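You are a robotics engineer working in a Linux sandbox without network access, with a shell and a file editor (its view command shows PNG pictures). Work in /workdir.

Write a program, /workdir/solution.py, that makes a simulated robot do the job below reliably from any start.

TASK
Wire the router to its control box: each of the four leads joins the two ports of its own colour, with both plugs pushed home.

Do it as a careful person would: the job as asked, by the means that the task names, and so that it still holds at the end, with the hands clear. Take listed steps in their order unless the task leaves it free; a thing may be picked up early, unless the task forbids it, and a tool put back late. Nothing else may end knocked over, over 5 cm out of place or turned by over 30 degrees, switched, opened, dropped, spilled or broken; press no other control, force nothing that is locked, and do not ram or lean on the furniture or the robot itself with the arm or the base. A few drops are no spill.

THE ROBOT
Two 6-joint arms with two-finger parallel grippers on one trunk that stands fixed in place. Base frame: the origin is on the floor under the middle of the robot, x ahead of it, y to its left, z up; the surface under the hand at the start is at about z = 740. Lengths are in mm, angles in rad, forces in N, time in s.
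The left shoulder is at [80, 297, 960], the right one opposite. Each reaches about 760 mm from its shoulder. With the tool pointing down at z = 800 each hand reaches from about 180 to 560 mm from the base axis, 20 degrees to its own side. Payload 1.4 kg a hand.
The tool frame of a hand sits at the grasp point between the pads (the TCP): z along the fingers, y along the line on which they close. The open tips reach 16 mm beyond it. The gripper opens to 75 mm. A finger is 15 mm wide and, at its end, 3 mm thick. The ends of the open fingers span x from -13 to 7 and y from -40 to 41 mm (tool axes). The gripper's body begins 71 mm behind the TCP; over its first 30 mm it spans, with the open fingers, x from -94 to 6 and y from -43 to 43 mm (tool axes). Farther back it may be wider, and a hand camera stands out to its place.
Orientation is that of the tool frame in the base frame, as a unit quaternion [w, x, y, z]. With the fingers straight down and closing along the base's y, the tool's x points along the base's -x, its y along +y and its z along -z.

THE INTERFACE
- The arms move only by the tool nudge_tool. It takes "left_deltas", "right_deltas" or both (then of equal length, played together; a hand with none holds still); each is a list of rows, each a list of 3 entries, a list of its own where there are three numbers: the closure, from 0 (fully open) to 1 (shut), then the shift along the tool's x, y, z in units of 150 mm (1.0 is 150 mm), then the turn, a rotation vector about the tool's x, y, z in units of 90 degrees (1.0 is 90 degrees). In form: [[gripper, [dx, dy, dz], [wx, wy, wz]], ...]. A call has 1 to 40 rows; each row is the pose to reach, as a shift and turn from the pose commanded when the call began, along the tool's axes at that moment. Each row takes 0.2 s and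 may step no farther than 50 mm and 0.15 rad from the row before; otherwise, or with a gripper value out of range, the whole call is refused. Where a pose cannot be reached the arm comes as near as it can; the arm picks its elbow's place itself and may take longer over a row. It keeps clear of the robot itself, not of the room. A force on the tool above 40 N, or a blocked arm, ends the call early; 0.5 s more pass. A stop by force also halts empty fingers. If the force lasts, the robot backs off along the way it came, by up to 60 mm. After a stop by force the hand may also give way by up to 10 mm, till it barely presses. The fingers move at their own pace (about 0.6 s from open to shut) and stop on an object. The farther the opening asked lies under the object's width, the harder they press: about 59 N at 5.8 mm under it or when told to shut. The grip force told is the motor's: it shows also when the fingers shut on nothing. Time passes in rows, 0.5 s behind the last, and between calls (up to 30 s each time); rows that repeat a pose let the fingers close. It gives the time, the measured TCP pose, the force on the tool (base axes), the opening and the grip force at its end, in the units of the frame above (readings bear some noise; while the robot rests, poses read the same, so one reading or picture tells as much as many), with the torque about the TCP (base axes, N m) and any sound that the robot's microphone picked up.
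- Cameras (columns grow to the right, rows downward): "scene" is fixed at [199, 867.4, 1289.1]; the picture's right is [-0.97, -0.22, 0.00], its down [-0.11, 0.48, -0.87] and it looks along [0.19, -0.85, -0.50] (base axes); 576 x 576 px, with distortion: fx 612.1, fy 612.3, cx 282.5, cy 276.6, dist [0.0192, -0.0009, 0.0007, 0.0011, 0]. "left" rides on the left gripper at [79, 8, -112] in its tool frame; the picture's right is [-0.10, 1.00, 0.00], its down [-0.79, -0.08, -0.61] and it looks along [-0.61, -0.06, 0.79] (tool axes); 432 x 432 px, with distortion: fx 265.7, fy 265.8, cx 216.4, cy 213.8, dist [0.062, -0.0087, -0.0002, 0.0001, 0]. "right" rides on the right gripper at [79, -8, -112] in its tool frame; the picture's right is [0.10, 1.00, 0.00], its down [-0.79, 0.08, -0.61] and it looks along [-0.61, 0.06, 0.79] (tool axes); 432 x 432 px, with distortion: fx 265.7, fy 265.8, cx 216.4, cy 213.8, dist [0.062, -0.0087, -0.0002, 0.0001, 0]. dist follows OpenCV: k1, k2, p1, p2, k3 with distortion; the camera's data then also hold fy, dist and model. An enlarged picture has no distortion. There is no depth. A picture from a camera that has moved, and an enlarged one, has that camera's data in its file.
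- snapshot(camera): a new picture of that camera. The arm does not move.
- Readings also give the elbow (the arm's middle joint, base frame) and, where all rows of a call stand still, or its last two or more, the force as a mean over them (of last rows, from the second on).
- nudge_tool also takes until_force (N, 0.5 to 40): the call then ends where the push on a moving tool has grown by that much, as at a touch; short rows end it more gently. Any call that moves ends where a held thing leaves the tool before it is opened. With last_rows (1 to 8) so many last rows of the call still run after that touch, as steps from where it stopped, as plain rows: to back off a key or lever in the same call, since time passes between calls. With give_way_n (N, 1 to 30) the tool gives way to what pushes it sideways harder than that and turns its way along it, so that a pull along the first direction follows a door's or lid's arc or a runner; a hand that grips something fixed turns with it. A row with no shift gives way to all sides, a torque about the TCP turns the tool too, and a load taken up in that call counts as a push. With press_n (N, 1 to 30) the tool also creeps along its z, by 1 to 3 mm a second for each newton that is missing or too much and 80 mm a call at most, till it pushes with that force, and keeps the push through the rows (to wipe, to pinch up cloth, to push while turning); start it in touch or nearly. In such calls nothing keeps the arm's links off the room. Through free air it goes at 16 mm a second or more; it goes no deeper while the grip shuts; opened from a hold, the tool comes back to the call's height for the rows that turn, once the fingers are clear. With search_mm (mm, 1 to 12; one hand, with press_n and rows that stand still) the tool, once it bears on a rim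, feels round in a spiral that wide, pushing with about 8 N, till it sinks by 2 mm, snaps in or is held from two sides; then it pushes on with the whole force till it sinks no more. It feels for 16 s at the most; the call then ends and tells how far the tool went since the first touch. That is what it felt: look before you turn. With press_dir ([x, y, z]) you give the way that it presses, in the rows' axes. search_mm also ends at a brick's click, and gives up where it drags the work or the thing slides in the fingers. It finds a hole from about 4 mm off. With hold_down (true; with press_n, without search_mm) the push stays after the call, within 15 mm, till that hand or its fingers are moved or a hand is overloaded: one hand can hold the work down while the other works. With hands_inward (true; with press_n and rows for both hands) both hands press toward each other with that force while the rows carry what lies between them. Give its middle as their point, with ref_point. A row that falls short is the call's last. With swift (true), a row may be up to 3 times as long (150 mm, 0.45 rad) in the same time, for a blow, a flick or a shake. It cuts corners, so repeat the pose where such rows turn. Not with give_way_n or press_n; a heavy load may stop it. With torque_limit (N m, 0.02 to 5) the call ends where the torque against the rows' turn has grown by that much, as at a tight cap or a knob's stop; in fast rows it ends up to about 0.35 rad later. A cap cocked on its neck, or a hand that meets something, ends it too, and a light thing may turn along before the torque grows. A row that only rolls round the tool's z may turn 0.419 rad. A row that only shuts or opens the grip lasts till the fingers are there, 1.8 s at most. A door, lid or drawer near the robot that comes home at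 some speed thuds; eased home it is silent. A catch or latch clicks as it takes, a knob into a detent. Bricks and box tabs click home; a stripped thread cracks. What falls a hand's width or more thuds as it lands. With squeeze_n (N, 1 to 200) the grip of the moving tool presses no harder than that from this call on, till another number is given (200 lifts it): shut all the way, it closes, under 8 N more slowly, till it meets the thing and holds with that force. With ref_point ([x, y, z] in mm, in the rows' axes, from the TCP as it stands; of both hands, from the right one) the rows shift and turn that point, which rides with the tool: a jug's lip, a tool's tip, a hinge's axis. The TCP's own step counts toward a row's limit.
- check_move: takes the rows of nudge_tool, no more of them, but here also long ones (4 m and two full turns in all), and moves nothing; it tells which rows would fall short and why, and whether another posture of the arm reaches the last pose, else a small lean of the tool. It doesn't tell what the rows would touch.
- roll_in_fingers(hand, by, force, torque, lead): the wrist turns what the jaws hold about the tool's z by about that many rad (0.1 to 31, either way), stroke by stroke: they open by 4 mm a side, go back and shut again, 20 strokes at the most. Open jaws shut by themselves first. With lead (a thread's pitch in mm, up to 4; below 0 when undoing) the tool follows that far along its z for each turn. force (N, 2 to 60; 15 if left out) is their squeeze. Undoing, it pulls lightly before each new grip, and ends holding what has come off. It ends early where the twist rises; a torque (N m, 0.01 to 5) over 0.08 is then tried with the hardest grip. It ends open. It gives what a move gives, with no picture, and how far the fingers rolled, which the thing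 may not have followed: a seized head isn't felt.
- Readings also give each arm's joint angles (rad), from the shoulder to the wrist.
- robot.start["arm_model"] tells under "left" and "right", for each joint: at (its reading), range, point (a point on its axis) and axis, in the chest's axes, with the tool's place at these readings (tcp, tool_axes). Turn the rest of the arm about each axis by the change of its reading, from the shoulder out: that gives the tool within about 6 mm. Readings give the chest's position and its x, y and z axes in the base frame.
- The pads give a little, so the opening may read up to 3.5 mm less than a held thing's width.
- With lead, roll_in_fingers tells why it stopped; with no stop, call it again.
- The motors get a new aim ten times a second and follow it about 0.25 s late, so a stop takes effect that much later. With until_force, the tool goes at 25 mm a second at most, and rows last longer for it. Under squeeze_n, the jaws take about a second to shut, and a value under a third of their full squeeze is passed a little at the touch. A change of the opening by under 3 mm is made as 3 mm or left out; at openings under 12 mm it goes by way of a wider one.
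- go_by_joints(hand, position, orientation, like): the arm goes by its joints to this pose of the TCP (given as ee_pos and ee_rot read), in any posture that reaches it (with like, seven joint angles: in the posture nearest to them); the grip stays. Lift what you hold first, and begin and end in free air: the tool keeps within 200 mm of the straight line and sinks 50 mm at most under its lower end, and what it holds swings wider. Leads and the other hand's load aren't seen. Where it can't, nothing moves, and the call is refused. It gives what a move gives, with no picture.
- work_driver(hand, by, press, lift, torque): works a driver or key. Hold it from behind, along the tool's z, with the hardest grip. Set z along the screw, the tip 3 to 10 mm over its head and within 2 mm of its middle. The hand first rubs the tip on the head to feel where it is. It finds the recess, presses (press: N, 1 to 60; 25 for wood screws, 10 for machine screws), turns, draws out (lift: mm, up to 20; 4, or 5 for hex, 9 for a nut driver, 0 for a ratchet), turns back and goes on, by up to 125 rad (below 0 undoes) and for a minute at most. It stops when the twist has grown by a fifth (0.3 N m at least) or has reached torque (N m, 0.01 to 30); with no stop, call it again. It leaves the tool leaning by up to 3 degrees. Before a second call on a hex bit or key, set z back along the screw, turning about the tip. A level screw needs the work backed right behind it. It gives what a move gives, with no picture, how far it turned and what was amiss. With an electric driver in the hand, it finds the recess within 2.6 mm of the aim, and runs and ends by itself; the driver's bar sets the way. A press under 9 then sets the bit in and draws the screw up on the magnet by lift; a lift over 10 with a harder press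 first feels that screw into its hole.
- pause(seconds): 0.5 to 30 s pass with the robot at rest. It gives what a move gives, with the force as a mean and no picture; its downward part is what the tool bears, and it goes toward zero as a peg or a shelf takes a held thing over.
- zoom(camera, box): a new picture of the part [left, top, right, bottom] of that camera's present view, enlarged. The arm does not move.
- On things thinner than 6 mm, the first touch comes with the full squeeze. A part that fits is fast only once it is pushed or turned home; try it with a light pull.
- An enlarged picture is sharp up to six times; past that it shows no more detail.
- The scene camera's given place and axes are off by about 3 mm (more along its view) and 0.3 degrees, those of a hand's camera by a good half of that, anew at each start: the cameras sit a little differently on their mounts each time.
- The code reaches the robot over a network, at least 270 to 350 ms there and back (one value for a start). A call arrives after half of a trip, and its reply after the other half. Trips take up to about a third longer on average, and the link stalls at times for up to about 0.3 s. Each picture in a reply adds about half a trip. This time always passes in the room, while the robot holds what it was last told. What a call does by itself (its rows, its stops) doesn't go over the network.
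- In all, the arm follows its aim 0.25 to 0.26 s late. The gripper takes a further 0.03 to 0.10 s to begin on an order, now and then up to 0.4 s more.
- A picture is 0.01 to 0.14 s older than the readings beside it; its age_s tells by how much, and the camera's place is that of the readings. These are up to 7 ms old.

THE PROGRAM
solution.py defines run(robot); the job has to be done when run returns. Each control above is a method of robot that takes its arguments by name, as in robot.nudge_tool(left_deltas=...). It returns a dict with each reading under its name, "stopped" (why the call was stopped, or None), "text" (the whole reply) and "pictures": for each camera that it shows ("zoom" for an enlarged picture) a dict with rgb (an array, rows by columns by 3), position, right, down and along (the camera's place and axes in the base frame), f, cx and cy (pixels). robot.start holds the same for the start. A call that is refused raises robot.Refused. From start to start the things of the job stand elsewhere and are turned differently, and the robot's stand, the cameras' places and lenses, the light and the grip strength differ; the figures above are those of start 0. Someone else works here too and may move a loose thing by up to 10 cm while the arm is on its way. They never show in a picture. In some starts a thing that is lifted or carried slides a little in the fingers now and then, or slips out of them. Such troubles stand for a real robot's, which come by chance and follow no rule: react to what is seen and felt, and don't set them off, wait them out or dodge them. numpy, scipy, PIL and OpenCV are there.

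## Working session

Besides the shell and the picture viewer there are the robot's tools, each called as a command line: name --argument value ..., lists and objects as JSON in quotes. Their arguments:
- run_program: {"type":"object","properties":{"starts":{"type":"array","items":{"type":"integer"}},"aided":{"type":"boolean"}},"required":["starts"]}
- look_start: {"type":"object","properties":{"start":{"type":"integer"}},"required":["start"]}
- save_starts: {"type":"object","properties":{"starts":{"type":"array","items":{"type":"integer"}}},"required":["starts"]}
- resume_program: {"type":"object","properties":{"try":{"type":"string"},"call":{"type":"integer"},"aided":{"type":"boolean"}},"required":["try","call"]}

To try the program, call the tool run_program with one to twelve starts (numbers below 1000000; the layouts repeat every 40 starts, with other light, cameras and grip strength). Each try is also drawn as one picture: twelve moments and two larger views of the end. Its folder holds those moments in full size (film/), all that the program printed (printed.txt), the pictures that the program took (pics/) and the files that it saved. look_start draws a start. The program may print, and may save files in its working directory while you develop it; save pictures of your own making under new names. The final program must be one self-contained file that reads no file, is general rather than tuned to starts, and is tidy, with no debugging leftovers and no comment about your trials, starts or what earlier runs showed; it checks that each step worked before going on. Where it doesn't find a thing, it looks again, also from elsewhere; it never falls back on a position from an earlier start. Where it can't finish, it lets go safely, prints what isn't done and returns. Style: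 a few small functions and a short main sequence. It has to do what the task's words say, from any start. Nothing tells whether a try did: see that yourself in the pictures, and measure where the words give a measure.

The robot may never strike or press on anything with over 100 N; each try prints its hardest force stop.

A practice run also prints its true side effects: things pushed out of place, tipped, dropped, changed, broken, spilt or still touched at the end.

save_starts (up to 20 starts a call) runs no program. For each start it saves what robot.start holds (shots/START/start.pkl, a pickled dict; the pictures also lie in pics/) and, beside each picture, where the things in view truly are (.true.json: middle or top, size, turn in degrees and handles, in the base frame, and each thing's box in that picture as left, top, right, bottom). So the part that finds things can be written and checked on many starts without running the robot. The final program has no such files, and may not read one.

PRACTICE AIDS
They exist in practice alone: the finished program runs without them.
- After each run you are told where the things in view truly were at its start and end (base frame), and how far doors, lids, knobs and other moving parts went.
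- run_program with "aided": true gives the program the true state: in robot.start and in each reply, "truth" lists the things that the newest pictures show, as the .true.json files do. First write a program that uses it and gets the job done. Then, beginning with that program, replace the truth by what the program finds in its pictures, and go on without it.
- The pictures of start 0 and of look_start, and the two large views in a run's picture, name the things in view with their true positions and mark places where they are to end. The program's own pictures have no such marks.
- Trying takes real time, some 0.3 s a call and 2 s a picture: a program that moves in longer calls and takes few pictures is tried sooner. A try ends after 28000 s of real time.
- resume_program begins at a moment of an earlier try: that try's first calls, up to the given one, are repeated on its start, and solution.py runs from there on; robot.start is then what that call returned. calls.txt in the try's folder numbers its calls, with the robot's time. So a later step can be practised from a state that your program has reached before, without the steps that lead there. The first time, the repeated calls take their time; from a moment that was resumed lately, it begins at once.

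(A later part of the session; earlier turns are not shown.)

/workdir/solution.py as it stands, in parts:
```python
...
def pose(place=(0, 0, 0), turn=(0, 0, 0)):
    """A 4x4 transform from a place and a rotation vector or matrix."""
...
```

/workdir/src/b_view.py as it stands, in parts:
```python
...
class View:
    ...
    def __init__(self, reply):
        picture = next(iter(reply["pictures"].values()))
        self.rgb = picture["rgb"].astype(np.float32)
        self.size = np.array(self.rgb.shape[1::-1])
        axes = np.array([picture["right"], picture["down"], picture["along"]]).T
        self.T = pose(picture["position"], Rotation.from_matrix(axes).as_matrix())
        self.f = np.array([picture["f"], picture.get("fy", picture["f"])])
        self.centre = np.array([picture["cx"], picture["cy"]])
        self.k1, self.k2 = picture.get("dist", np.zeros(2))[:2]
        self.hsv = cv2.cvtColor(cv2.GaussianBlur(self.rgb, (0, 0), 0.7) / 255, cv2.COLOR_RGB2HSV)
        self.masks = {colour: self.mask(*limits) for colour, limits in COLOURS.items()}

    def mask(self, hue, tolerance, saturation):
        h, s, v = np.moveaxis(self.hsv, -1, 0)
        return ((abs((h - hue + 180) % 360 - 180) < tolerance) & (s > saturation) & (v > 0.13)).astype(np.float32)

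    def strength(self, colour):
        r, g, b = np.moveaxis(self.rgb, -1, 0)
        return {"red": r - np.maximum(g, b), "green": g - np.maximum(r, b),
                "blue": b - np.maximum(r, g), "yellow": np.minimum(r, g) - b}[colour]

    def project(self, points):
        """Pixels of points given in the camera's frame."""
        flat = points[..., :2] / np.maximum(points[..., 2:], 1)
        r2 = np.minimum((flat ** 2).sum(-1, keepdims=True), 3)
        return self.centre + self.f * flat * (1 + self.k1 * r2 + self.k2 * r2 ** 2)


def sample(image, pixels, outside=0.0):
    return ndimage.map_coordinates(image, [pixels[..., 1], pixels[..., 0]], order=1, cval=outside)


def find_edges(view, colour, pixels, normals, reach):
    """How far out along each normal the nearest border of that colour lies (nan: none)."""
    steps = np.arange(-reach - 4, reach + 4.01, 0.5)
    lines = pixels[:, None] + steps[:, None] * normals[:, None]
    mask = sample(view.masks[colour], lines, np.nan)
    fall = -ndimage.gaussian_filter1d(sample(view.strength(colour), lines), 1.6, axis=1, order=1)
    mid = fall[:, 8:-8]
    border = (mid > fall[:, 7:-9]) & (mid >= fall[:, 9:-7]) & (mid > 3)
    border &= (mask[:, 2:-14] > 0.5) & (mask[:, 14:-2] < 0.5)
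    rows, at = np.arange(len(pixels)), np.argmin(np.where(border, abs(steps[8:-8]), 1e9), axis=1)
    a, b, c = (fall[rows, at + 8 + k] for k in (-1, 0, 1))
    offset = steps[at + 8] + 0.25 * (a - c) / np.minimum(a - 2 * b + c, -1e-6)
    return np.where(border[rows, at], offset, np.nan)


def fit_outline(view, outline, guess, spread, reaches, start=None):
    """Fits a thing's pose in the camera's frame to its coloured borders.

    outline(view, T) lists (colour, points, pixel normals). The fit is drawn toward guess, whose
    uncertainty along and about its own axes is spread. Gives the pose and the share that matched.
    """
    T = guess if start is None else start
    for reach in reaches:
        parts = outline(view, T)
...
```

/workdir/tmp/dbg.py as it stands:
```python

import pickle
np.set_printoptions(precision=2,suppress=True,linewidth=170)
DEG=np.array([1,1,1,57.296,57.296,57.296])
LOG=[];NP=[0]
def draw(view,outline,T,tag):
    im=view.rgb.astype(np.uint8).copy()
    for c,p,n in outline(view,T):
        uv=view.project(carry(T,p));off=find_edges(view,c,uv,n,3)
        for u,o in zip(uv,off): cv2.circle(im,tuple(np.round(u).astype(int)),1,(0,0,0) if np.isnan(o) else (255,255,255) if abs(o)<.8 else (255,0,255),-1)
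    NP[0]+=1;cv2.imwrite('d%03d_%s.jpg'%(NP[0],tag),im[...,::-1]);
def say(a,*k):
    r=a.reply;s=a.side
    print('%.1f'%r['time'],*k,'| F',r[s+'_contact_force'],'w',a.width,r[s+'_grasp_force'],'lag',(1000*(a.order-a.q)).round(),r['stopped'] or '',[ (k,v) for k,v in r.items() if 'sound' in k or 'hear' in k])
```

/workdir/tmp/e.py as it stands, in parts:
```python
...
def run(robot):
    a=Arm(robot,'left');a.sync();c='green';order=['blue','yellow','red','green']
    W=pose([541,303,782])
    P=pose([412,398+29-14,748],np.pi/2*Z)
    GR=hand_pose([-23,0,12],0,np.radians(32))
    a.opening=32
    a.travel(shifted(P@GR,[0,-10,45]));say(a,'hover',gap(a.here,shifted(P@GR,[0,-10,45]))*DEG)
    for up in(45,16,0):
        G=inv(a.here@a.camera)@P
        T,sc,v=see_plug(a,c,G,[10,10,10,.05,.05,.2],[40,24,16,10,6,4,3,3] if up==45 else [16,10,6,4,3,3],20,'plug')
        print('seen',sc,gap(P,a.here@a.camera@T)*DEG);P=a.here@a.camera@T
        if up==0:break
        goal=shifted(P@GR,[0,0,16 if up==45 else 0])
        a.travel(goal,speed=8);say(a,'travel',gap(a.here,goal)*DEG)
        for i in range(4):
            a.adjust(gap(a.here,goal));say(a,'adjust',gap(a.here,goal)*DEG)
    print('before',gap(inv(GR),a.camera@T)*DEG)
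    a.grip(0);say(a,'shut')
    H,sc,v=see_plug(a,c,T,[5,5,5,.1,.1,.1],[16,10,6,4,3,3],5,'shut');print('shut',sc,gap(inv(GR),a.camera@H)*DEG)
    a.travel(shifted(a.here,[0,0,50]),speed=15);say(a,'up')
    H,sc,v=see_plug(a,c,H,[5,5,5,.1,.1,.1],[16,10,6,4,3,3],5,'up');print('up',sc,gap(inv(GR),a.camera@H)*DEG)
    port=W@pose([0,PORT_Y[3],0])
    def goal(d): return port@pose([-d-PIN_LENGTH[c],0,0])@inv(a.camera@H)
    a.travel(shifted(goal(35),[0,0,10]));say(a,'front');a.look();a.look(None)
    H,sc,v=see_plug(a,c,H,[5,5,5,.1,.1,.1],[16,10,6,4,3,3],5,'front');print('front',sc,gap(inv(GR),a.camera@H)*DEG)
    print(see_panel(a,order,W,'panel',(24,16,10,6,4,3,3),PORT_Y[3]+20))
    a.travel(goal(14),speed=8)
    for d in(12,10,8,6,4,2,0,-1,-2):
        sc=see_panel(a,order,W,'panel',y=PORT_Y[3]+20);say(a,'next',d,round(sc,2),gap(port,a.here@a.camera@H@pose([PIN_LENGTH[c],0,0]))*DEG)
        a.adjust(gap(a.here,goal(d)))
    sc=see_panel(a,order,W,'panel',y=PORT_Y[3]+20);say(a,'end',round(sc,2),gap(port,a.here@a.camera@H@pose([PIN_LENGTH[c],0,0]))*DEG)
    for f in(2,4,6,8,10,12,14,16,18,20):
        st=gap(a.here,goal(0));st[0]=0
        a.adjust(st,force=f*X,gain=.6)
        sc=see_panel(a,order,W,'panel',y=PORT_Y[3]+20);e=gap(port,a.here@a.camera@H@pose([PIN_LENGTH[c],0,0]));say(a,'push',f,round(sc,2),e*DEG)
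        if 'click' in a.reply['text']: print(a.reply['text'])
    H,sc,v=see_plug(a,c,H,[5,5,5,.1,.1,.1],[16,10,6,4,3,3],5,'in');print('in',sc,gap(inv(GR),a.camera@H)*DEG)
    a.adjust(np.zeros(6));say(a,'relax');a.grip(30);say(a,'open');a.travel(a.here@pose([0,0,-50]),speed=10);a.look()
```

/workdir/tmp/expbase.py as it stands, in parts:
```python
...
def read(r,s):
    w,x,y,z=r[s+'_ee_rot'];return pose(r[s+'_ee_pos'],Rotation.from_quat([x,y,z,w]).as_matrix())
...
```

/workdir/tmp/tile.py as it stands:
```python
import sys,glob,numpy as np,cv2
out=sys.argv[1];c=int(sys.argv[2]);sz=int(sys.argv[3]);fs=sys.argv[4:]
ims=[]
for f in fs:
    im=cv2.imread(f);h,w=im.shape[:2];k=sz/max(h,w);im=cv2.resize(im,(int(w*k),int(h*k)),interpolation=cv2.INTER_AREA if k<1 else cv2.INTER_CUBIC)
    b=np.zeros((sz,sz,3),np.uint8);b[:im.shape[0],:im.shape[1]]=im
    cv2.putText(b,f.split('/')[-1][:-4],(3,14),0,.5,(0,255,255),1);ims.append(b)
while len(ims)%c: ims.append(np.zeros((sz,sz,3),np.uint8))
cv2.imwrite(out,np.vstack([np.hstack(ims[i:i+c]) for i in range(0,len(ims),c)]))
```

View /workdir/tmp/t.png

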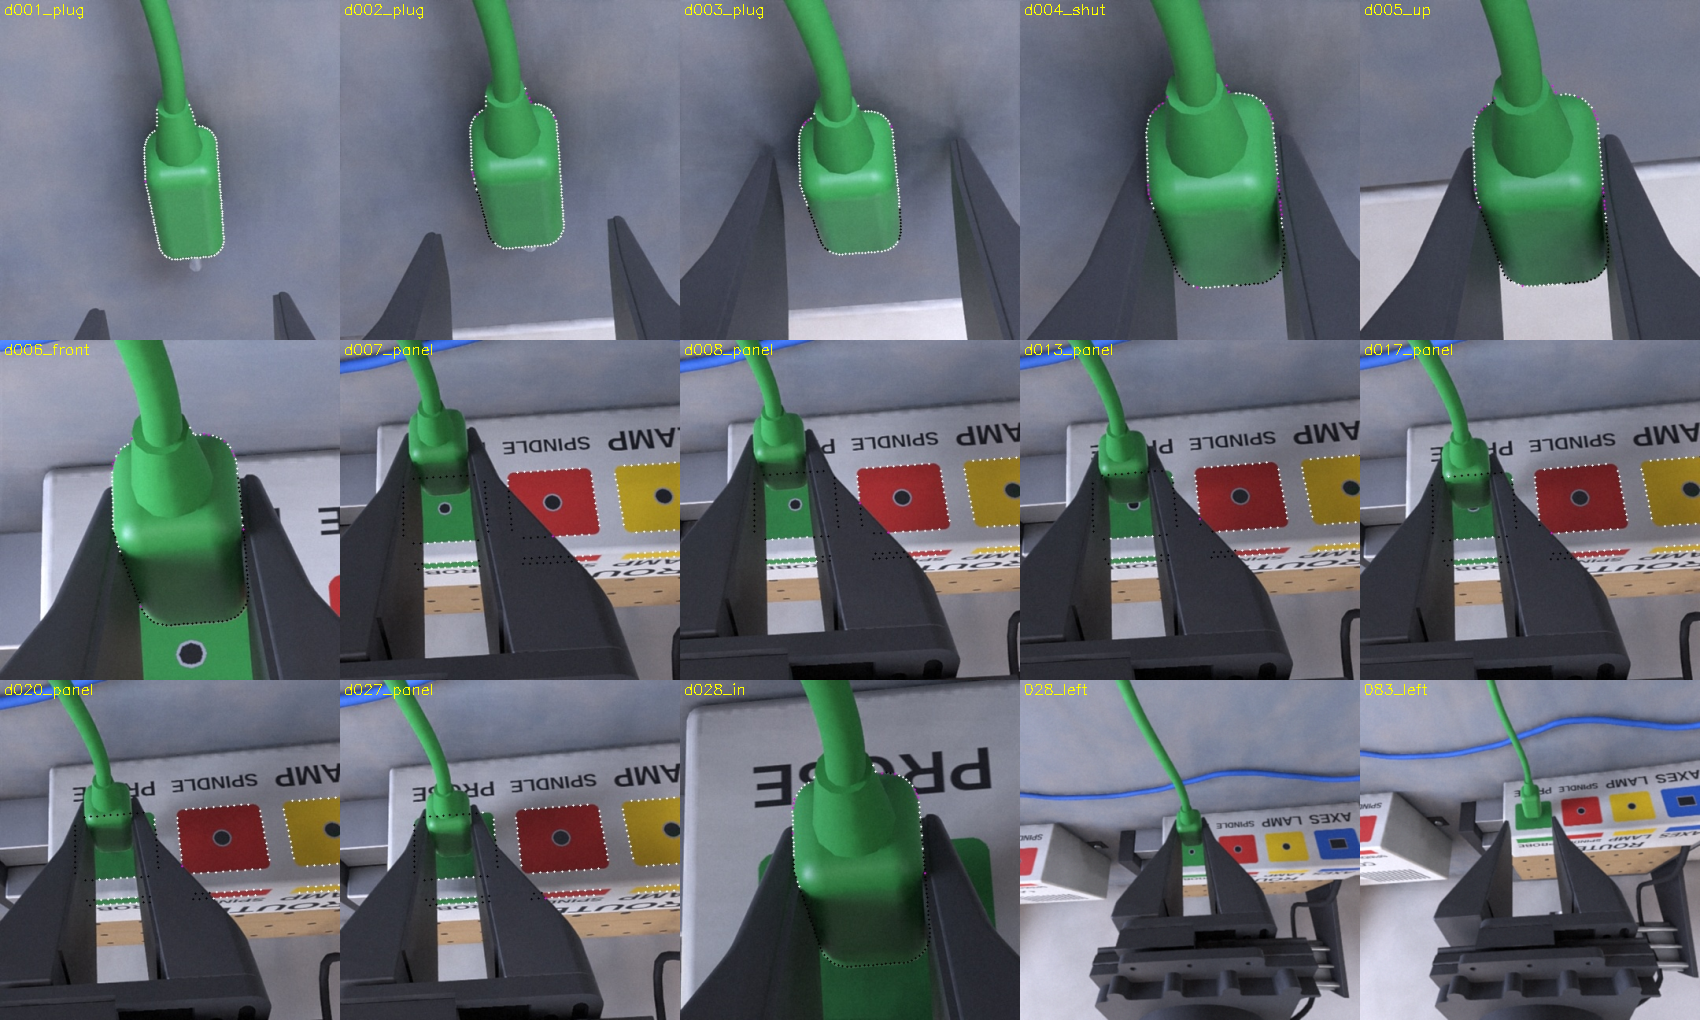

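```bash
cd /workdir; python3 - <<'E'
s=open('src/b_view.py').read()
old=s[s.index('def find_edges'):s.index('def fit_outline')]
new='''def find_edges(view, colour, pixels, normals, reach):
    """How far out along each normal the nearest border of that colour lies (nan: none)."""
    steps = np.arange(-reach - 4, reach + 4.01, 0.5)
    level = sample(view.strength(colour), pixels[:, None] + steps[:, None] * normals[:, None], np.nan)
    fall = -ndimage.gaussian_filter1d(level, 1.6, axis=1, order=1)
    mid, inner, outer = fall[:, 8:-8], level[:, 2:-14], level[:, 14:-2]
    border = (mid > fall[:, 7:-9]) & (mid >= fall[:, 9:-7]) & (mid > 2)
    border &= (inner > 18) & (inner - outer > 16) & (outer < 0.55 * inner)
    rows, at = np.arange(len(pixels)), np.argmin(np.where(border, abs(steps[8:-8]), 1e9), axis=1)
    a, b, c = (fall[rows, at + 8 + k] for k in (-1, 0, 1))
    offset = steps[at + 8] + 0.25 * (a - c) / np.minimum(a - 2 * b + c, -1e-6)
    return np.where(border[rows, at], offset, np.nan)


'''
s=s.replace(old,new)
old=s[s.index('    def strength'):s.index('    def project')]
s=s.replace(old,'''    def strength(self, colour):
        return self.strengths[colour]

''')
s=s.replace('''COLOURS.items()}

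''','''COLOURS.items()}
        r, g, b = np.moveaxis(cv2.GaussianBlur(self.rgb, (0, 0), 0.6), -1, 0)
        self.strengths = {"red": r - np.maximum(g, b), "green": g - np.maximum(r, b),
                          "blue": b - np.maximum(r, g), "yellow": np.minimum(r, g) - b}

''',1)
open('src/b_view.py','w').write(s)
s=open('tmp/e.py').read()
s=s.replace("W=pose([541,303,782])","W=pose([538,300,785])").replace("for f in(2,4,6,8,10,12,14,16,18,20):","for f in(6,10,14,18,22,25,28,31,34,37):")
s=s.replace("for d in(12,10,8,6,4,2,0,-1,-2):","for d in(10,6,3,0,-2):").replace("for i in range(4):","for i in range(2):")
s=s.replace("st[0]=0","st[0]=1").replace("if 'click' in a.reply['text']: print(a.reply['text'])","""print([k for k in a.reply if k not in robot.start])
        if e[0]>13.5: break
    robot.zoom(camera='scene',box=[90,290,186,386])""")
open('tmp/e.py','w').write(s)
E
cat src/[a-d]_*.py tmp/dbg.py tmp/e.py > solution.py
```

```text
(no output)
```

run_program --starts '[0]' --aided true

```text
start 0: the program ran to its end; ended at 60 s after 48 calls; force stops 0; side effects: none; picture: runs/011_start0/film.png
truly, at the start (base frame, mm): yellow lead middle [353.0, 66.0, 744.0]; yellow plug middle [346.0, 326.0, 748.0], turned 3.0 degrees; yellow plug middle [347.0, -193.0, 748.0], turned 178.0 degrees; red lead middle [365.0, 166.0, 744.0]; red plug middle [347.0, 423.0, 748.0], turned 2.0 degrees; red plug middle [372.0, -92.0, 748.0], turned 178.0 degrees; green lead middle [412.0, 136.0, 743.0]; green plug middle [412.0, 398.0, 748.0], turned 0.0 degrees; green plug middle [414.0, -126.0, 748.0], turned -180.0 degrees; blue lead middle [488.0, 168.0, 743.0]; blue plug middle [494.0, 429.0, 748.0], turned -1.0 degrees; blue plug middle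 [484.0, -93.0, 748.0], turned 179.0 degrees; side slat middle [460.0, -406.0, 763.0], turned 0.0 degrees; side slat middle [460.0, -368.0, 763.0], turned 0.0 degrees; side slat middle [460.0, -330.0, 763.0], turned 0.0 degrees; short divider middle [480.0, -275.0, 789.0], turned 0.0 degrees
truly, at the end (base frame, mm): yellow lead middle [352.0, 66.0, 744.0]; yellow plug middle [346.0, 326.0, 748.0], turned 2.0 degrees; yellow plug middle [347.0, -193.0, 748.0], turned 178.0 degrees; red lead middle [364.0, 164.0, 744.0]; red plug middle [347.0, 423.0, 748.0], turned 2.0 degrees; red plug middle [373.0, -95.0, 748.0], turned 176.0 degrees; green lead middle [407.0, 79.0, 753.0]; green plug middle [525.0, 231.0, 785.0], turned -90.0 degrees; green plug middle [421.0, -169.0, 748.0], turned 178.0 degrees; blue lead middle [488.0, 168.0, 743.0]; blue plug middle [494.0, 429.0, 748.0], turned -1.0 degrees; blue plug middle [484.0, -93.0, 748.0], turned 179.0 degrees; side slat middle [460.0, -406.0, 763.0], turned 0.0 degrees; side slat middle [460.0, -368.0, 763.0], turned 0.0 degrees; side slat middle [460.0, -330.0, 763.0], turned 0.0 degrees; short divider middle [480.0, -275.0, 789.0], turned 0.0 degrees
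 7.   3.]  []
up 0.5338983050847458 [ 1.11  0.65 -1.98  0.52  0.11 -0.05]
27.7 front | F [-3.8, 1.8, 1.9] w 15.0 59.0 lag [ 10.  24. -24. -12.  -8.  -8.]  []
front 0.4152542372881356 [ 1.11  0.98 -2.91 -0.75 -1.04 -0.6 ]
0.4
31.8 next 10 0.41 [-16.99  -1.74   0.58  -0.12   0.09   0.11] | F [-7.5, -0.4, 2.1] w 15.0 58.6 lag [ -9.  25. -25.  15. -11. -13.]  []
33.7 next 6 0.41 [-10.48   0.48  -1.05  -0.01   0.15  -0.03] | F [-7.6, 0.5, 0.8] w 15.0 59.1 lag [ -6.  21. -19.  10.  -8. -13.]  []
35.6 next 3 0.43 [-7.37  0.01 -0.3  -0.01  0.08 -0.25] | F [-7.6, 0.2, 1.9] w 15.0 59.0 lag [ -7.  24. -25.  13.  -7.  -7.]  []
37.5 next 0 0.45 [-1.58 -0.86  0.31 -0.06 -0.13 -0.27] | F [-6.8, 0.5, 0.7] w 15.0 58.8 lag [ -7.  19. -19.  14.   6.   4.]  []
39.5 next -2 0.46 [-0.06 -0.89  0.53  0.01  0.1  -0.12] | F [-8.5, 0.5, 1.3] w 15.0 58.6 lag [ -9.  20. -14.   7.   4.   4.]  []
41.3 end 0.45 [ 0.48 -0.41 -0.44 -0.01  0.13 -0.2 ] | F [-8.5, 1.3, 1.5] w 15.0 59.5 lag [ -9.  19. -15.   5.   5.   5.]  []
43.4 push 6 0.46 [ 4.07  0.54  0.84 -0.04 -0.46  0.15] | F [-8.9, -0.5, 0.4] w 15.0 58.8 lag [ -12.    8.  -44. -113.   15.    4.]  []
['left_mean force', 'right_mean force', "left joints allow a turn about the tool's z of"]
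45.3 push 10 0.46 [ 8.69  0.56  0.83 -0.47 -1.41  0.09] | F [-13.5, 0.2, -0.2] w 15.0 58.8 lag [ -11.   -1.  -72. -164.   16.   -5.]  []
['left_mean force', 'right_mean force', "left joints allow a turn about the tool's z of"]
47.2 push 14 0.48 [10.28  0.55  0.75 -0.25 -0.86  0.25] | F [-21.6, 3.0, -0.2] w 15.0 59.0 lag [  -3.  -11.  -86. -248.   37.   -5.]  []
['left_mean force', 'right_mean force', "left joints allow a turn about the tool's z of"]
49.1 push 18 0.47 [11.01  0.56  0.77 -0.17 -0.7   0.16] | F [-26.4, 3.7, 0.6] w 15.0 59.0 lag [  -6.  -17. -108. -328.   42.   -8.]  []
['left_mean force', 'right_mean force', "left joints allow a turn about the tool's z of"]
51.5 push 22 0.47 [14.8   0.48  0.75  0.02 -0.9   0.2 ] | F [-1.5, -1.0, 0.9] w 15.0 59.0 lag [0. 0. 0. 0. 0. 0.] stopped in row 3 (left hand): the arm was blocked; the commanded pose is now the measured one [('heard', 'snap')]
['left_mean force', 'right_mean force', "left joints allow a turn about the tool's z of", 'heard', 'stops so far', 'stopped in row 3 (left hand)']
in 0.4067796610169492 [ 1.21  0.96 -2.89 -0.75 -0.83 -0.45]
54.4 relax | F [-1.4, -1.0, 0.7] w 15.0 58.9 lag [-1. -2.  1. -8.  1. -1.]  []
56.4 open | F [-2.9, 0.7, 0.3] w 30.0 0.0 lag [ 0. -2.  2. -8.  4.  1.]  []
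```

```bash
cd /workdir; d=$(ls -d runs/* | tail -1); grep -E "^(seen|before|shut|up|front)|next|push 6" $d/printed.txt; python3 tmp/tile.py tmp/t.png 3 480 $(ls $d/d0*.jpg | sed -n '5p;$p') $(ls $d/pics/*zoom.png | tail -2 | head -1)
```

```text
seen 0.984 [-1.57  4.81  0.23  2.86  0.5  -0.04]
seen 0.9590163934426229 [ 0.2  -2.45 -0.41 -0.07  0.17 -0.17]
seen 0.8376068376068376 [ 0.77 -1.89  0.56 -0.08 -0.09 -0.15]
before [ 1.32 -0.41 -1.94  0.12  0.08 -0.01]
shut 0.5847457627118644 [ 1.49  0.72 -2.51  0.17  0.42  0.02]
up 0.5338983050847458 [ 1.11  0.65 -1.98  0.52  0.11 -0.05]
front 0.4152542372881356 [ 1.11  0.98 -2.91 -0.75 -1.04 -0.6 ]
31.8 next 10 0.41 [-16.99  -1.74   0.58  -0.12   0.09   0.11] | F [-7.5, -0.4, 2.1] w 15.0 58.6 lag [ -9.  25. -25.  15. -11. -13.]  []
33.7 next 6 0.41 [-10.48   0.48  -1.05  -0.01   0.15  -0.03] | F [-7.6, 0.5, 0.8] w 15.0 59.1 lag [ -6.  21. -19.  10.  -8. -13.]  []
35.6 next 3 0.43 [-7.37  0.01 -0.3  -0.01  0.08 -0.25] | F [-7.6, 0.2, 1.9] w 15.0 59.0 lag [ -7.  24. -25.  13.  -7.  -7.]  []
37.5 next 0 0.45 [-1.58 -0.86  0.31 -0.06 -0.13 -0.27] | F [-6.8, 0.5, 0.7] w 15.0 58.8 lag [ -7.  19. -19.  14.   6.   4.]  []
39.5 next -2 0.46 [-0.06 -0.89  0.53  0.01  0.1  -0.12] | F [-8.5, 0.5, 1.3] w 15.0 58.6 lag [ -9.  20. -14.   7.   4.   4.]  []
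43.4 push 6 0.46 [ 4.07  0.54  0.84 -0.04 -0.46  0.15] | F [-8.9, -0.5, 0.4] w 15.0 58.8 lag [ -12.    8.  -44. -113.   15.    4.]  []
```

View /workdir/tmp/t.png

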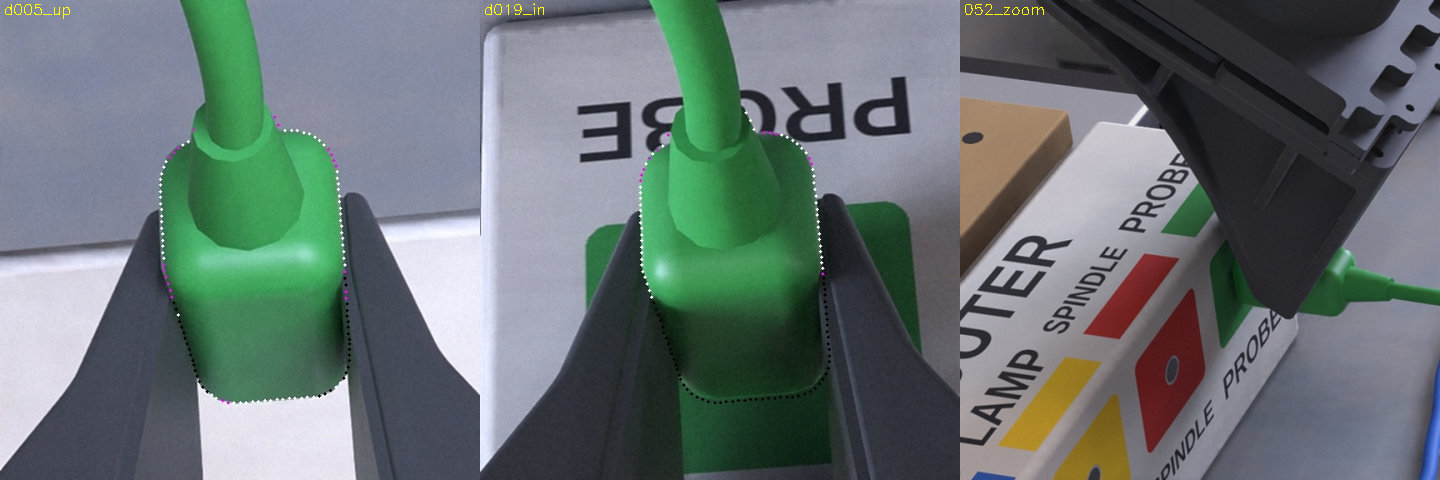

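```bash
cd /workdir; ls; ls src tmp runs; cat src/a_geom.py src/b_view.py
```

```text
pics
runs
shots
solution.py
src
start0
tmp
runs:
002_start1
004_start0
005_start0
006_start0
007_start0
008_start0
009_start0
010_start0
011_start0

src:
a_geom.py
b_view.py
c_model.py
d_arm.py

tmp:
base.py
c1.py
c2.py
dbg.py
dev.py
e.py
exp_id.py
expbase.py
g1.py
g2.py
k2.py
k3.py
kin.py
m_left_0.png
m_left_12.png
m_right_0.png
m_right_12.png
m_scene_0.png
m_scene_12.png
m_scene_18.png
m_scene_6.png
mont.py
plot.py
t.png
tile.py
v0.py
import cv2
import numpy as np
from scipy import ndimage
from scipy.spatial.transform import Rotation

X, Y, Z = np.eye(3)
inv = np.linalg.inv
norm = np.linalg.norm


def pose(place=(0, 0, 0), turn=(0, 0, 0)):
    """A 4x4 transform from a place and a rotation vector or matrix."""
    T = np.eye(4)
    turn = np.asarray(turn, float)
    T[:3, :3] = turn if turn.ndim == 2 else cv2.Rodrigues(turn)[0]
    T[:3, 3] = place
    return T


def rotvec(T):
    return Rotation.from_matrix(T[:3, :3]).as_rotvec()


def carry(T, points):
    return np.asarray(points, float) @ T[:3, :3].T + T[:3, 3]


def gap(A, B):
    """The shift and turn, in the outer frame, that lead from pose A to pose B."""
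    return np.r_[B[:3, 3] - A[:3, 3], rotvec(B @ inv(A))]


def shifted(T, step):
    """Pose T shifted, and turned about its own place, along the outer axes."""
    step = np.r_[step, np.zeros(6 - len(step))]
    return pose(T[:3, 3] + step[:3], pose(turn=step[3:])[:3, :3] @ T[:3, :3])


def heading(T):
    return np.arctan2(T[1, 0], T[0, 0])


def hand_pose(place, yaw, tilt):
    """The tool with its fingers down, tipped forward by tilt and facing yaw."""
    return pose(place, yaw * Z) @ pose(turn=(np.pi - tilt) * Y)


class Chain:
    """The kinematics of one arm."""
    JOINTS = [0, 1, 3, 4, 5, 6]

    def __init__(self, start, side):
        model = start["arm_model"][side]
        self.at, self.range, points, axes = (np.array(model[key], float)[self.JOINTS]
                                             for key in ("at", "range", "point", "axis"))
        chest = pose(start["chest position"], np.array(start["chest axes"]).T)
        self.points = carry(chest, points)
        self.axes = axes @ chest[:3, :3].T / norm(axes, axis=1)[:, None]
        self.tool = chest @ pose(model["tcp"], Rotation.from_matrix(np.array(model["tool_axes"]).T).as_matrix())

    def forward(self, q):
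        """The tool's pose and its Jacobian (mm and rad)."""
        T, points, axes = np.eye(4), [], []
        for point, axis, angle in zip(self.points, self.axes, q - self.at):
            points.append(carry(T, point))
            axes.append(T[:3, :3] @ axis)
            T = T @ pose(point, axis * angle) @ pose(-point)
        T = T @ self.tool
        return T, np.c_[np.cross(axes, T[:3, 3] - np.array(points)), axes].T

    def inverse(self, T, q, margin=0.0):
        """Joint angles for a pose, and by how much (mm) they miss it."""
        weight = np.array([1, 1, 1, 200, 200, 200])
        low, high = self.range[:, 0] + margin, self.range[:, 1] - margin
        for _ in range(25):
            here, J = self.forward(q)
            miss, J = gap(here, T) * weight, J * weight[:, None]
            if norm(miss) < 0.01:
                break
            step = np.linalg.solve(J.T @ J + 20 * np.eye(6), J.T @ miss)
            q = np.clip(q + step / max(1, abs(step).max() / 0.4), low, high)
        return q, norm(miss)


# ---------------------------------------------------------------- pictures

COLOURS = {  # hue, its tolerance (degrees), least saturation
    "yellow": (49, 11, 0.52), "red": (358, 16, 0.48), "green": (133, 30, 0.38), "blue": (222, 18, 0.52)}


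class View:
    """A picture with its camera. T is the camera's pose as the arm reads it."""

    def __init__(self, reply):
        picture = next(iter(reply["pictures"].values()))
        self.rgb = picture["rgb"].astype(np.float32)
        self.size = np.array(self.rgb.shape[1::-1])
        axes = np.array([picture["right"], picture["down"], picture["along"]]).T
        self.T = pose(picture["position"], Rotation.from_matrix(axes).as_matrix())
        self.f = np.array([picture["f"], picture.get("fy", picture["f"])])
        self.centre = np.array([picture["cx"], picture["cy"]])
        self.k1, self.k2 = picture.get("dist", np.zeros(2))[:2]
        self.hsv = cv2.cvtColor(cv2.GaussianBlur(self.rgb, (0, 0), 0.7) / 255, cv2.COLOR_RGB2HSV)
        self.masks = {colour: self.mask(*limits) for colour, limits in COLOURS.items()}
        r, g, b = np.moveaxis(cv2.GaussianBlur(self.rgb, (0, 0), 0.6), -1, 0)
        self.strengths = {"red": r - np.maximum(g, b), "green": g - np.maximum(r, b),
                          "blue": b - np.maximum(r, g), "yellow": np.minimum(r, g) - b}

    def mask(self, hue, tolerance, saturation):
        h, s, v = np.moveaxis(self.hsv, -1, 0)
        return ((abs((h - hue + 180) % 360 - 180) < tolerance) & (s > saturation) & (v > 0.13)).astype(np.float32)

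    def strength(self, colour):
        return self.strengths[colour]

    def project(self, points):
        """Pixels of points given in the camera's frame."""
        flat = points[..., :2] / np.maximum(points[..., 2:], 1)
        r2 = np.minimum((flat ** 2).sum(-1, keepdims=True), 3)
        return self.centre + self.f * flat * (1 + self.k1 * r2 + self.k2 * r2 ** 2)


def sample(image, pixels, outside=0.0):
    return ndimage.map_coordinates(image, [pixels[..., 1], pixels[..., 0]], order=1, cval=outside)


def find_edges(view, colour, pixels, normals, reach):
    """How far out along each normal the nearest border of that colour lies (nan: none)."""
    steps = np.arange(-reach - 4, reach + 4.01, 0.5)
    level = sample(view.strength(colour), pixels[:, None] + steps[:, None] * normals[:, None], np.nan)
    fall = -ndimage.gaussian_filter1d(level, 1.6, axis=1, order=1)
    mid, inner, outer = fall[:, 8:-8], level[:, 2:-14], level[:, 14:-2]
    border = (mid > fall[:, 7:-9]) & (mid >= fall[:, 9:-7]) & (mid > 2)
    border &= (inner > 18) & (inner - outer > 16) & (outer < 0.55 * inner)
    rows, at = np.arange(len(pixels)), np.argmin(np.where(border, abs(steps[8:-8]), 1e9), axis=1)
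    a, b, c = (fall[rows, at + 8 + k] for k in (-1, 0, 1))
    offset = steps[at + 8] + 0.25 * (a - c) / np.minimum(a - 2 * b + c, -1e-6)
    return np.where(border[rows, at], offset, np.nan)


def fit_outline(view, outline, guess, spread, reaches, start=None):
    """Fits a thing's pose in the camera's frame to its coloured borders.

    outline(view, T) lists (colour, points, pixel normals). The fit is drawn toward guess, whose
    uncertainty along and about its own axes is spread. Gives the pose and the share that matched.
    """
    T = guess if start is None else start
    for reach in reaches:
        parts = outline(view, T)
        points, normals = (np.vstack([part[k] for part in parts]) for k in (1, 2))
        offsets = np.concatenate([find_edges(view, colour, view.project(carry(T, p)), n, reach)
                                  for colour, p, n in parts])
        found = np.isfinite(offsets)
        if found.sum() < 12:
            return T, 0.0
        points, normals = points[found], normals[found]
        aims = (view.project(carry(T, points)) * normals).sum(1) + offsets[found]

        def misses(T):
            return (view.project(carry(T, points)) * normals).sum(1) - aims

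        for scale in np.geomspace(reach / 2, max(reach / 6, 0.35), 4):
            miss = misses(T)
            J = np.array([misses(T @ pose(e[:3], e[3:])) - miss for e in np.eye(6) * 1e-4]).T * 1e4
            weight = 1 / (1 + (miss / scale) ** 2) ** 2 / max(scale, 1) ** 2
            prior = 1 / np.asarray(spread) ** 2
            step = np.linalg.solve(J.T * weight @ J + np.diag(prior),
                                   -J.T @ (weight * miss) + prior * gap(np.eye(4), inv(T) @ guess))
            T = T @ pose(step[:3], step[3:])
    return T, (abs(misses(T)) < 0.8).sum() / len(found)
```

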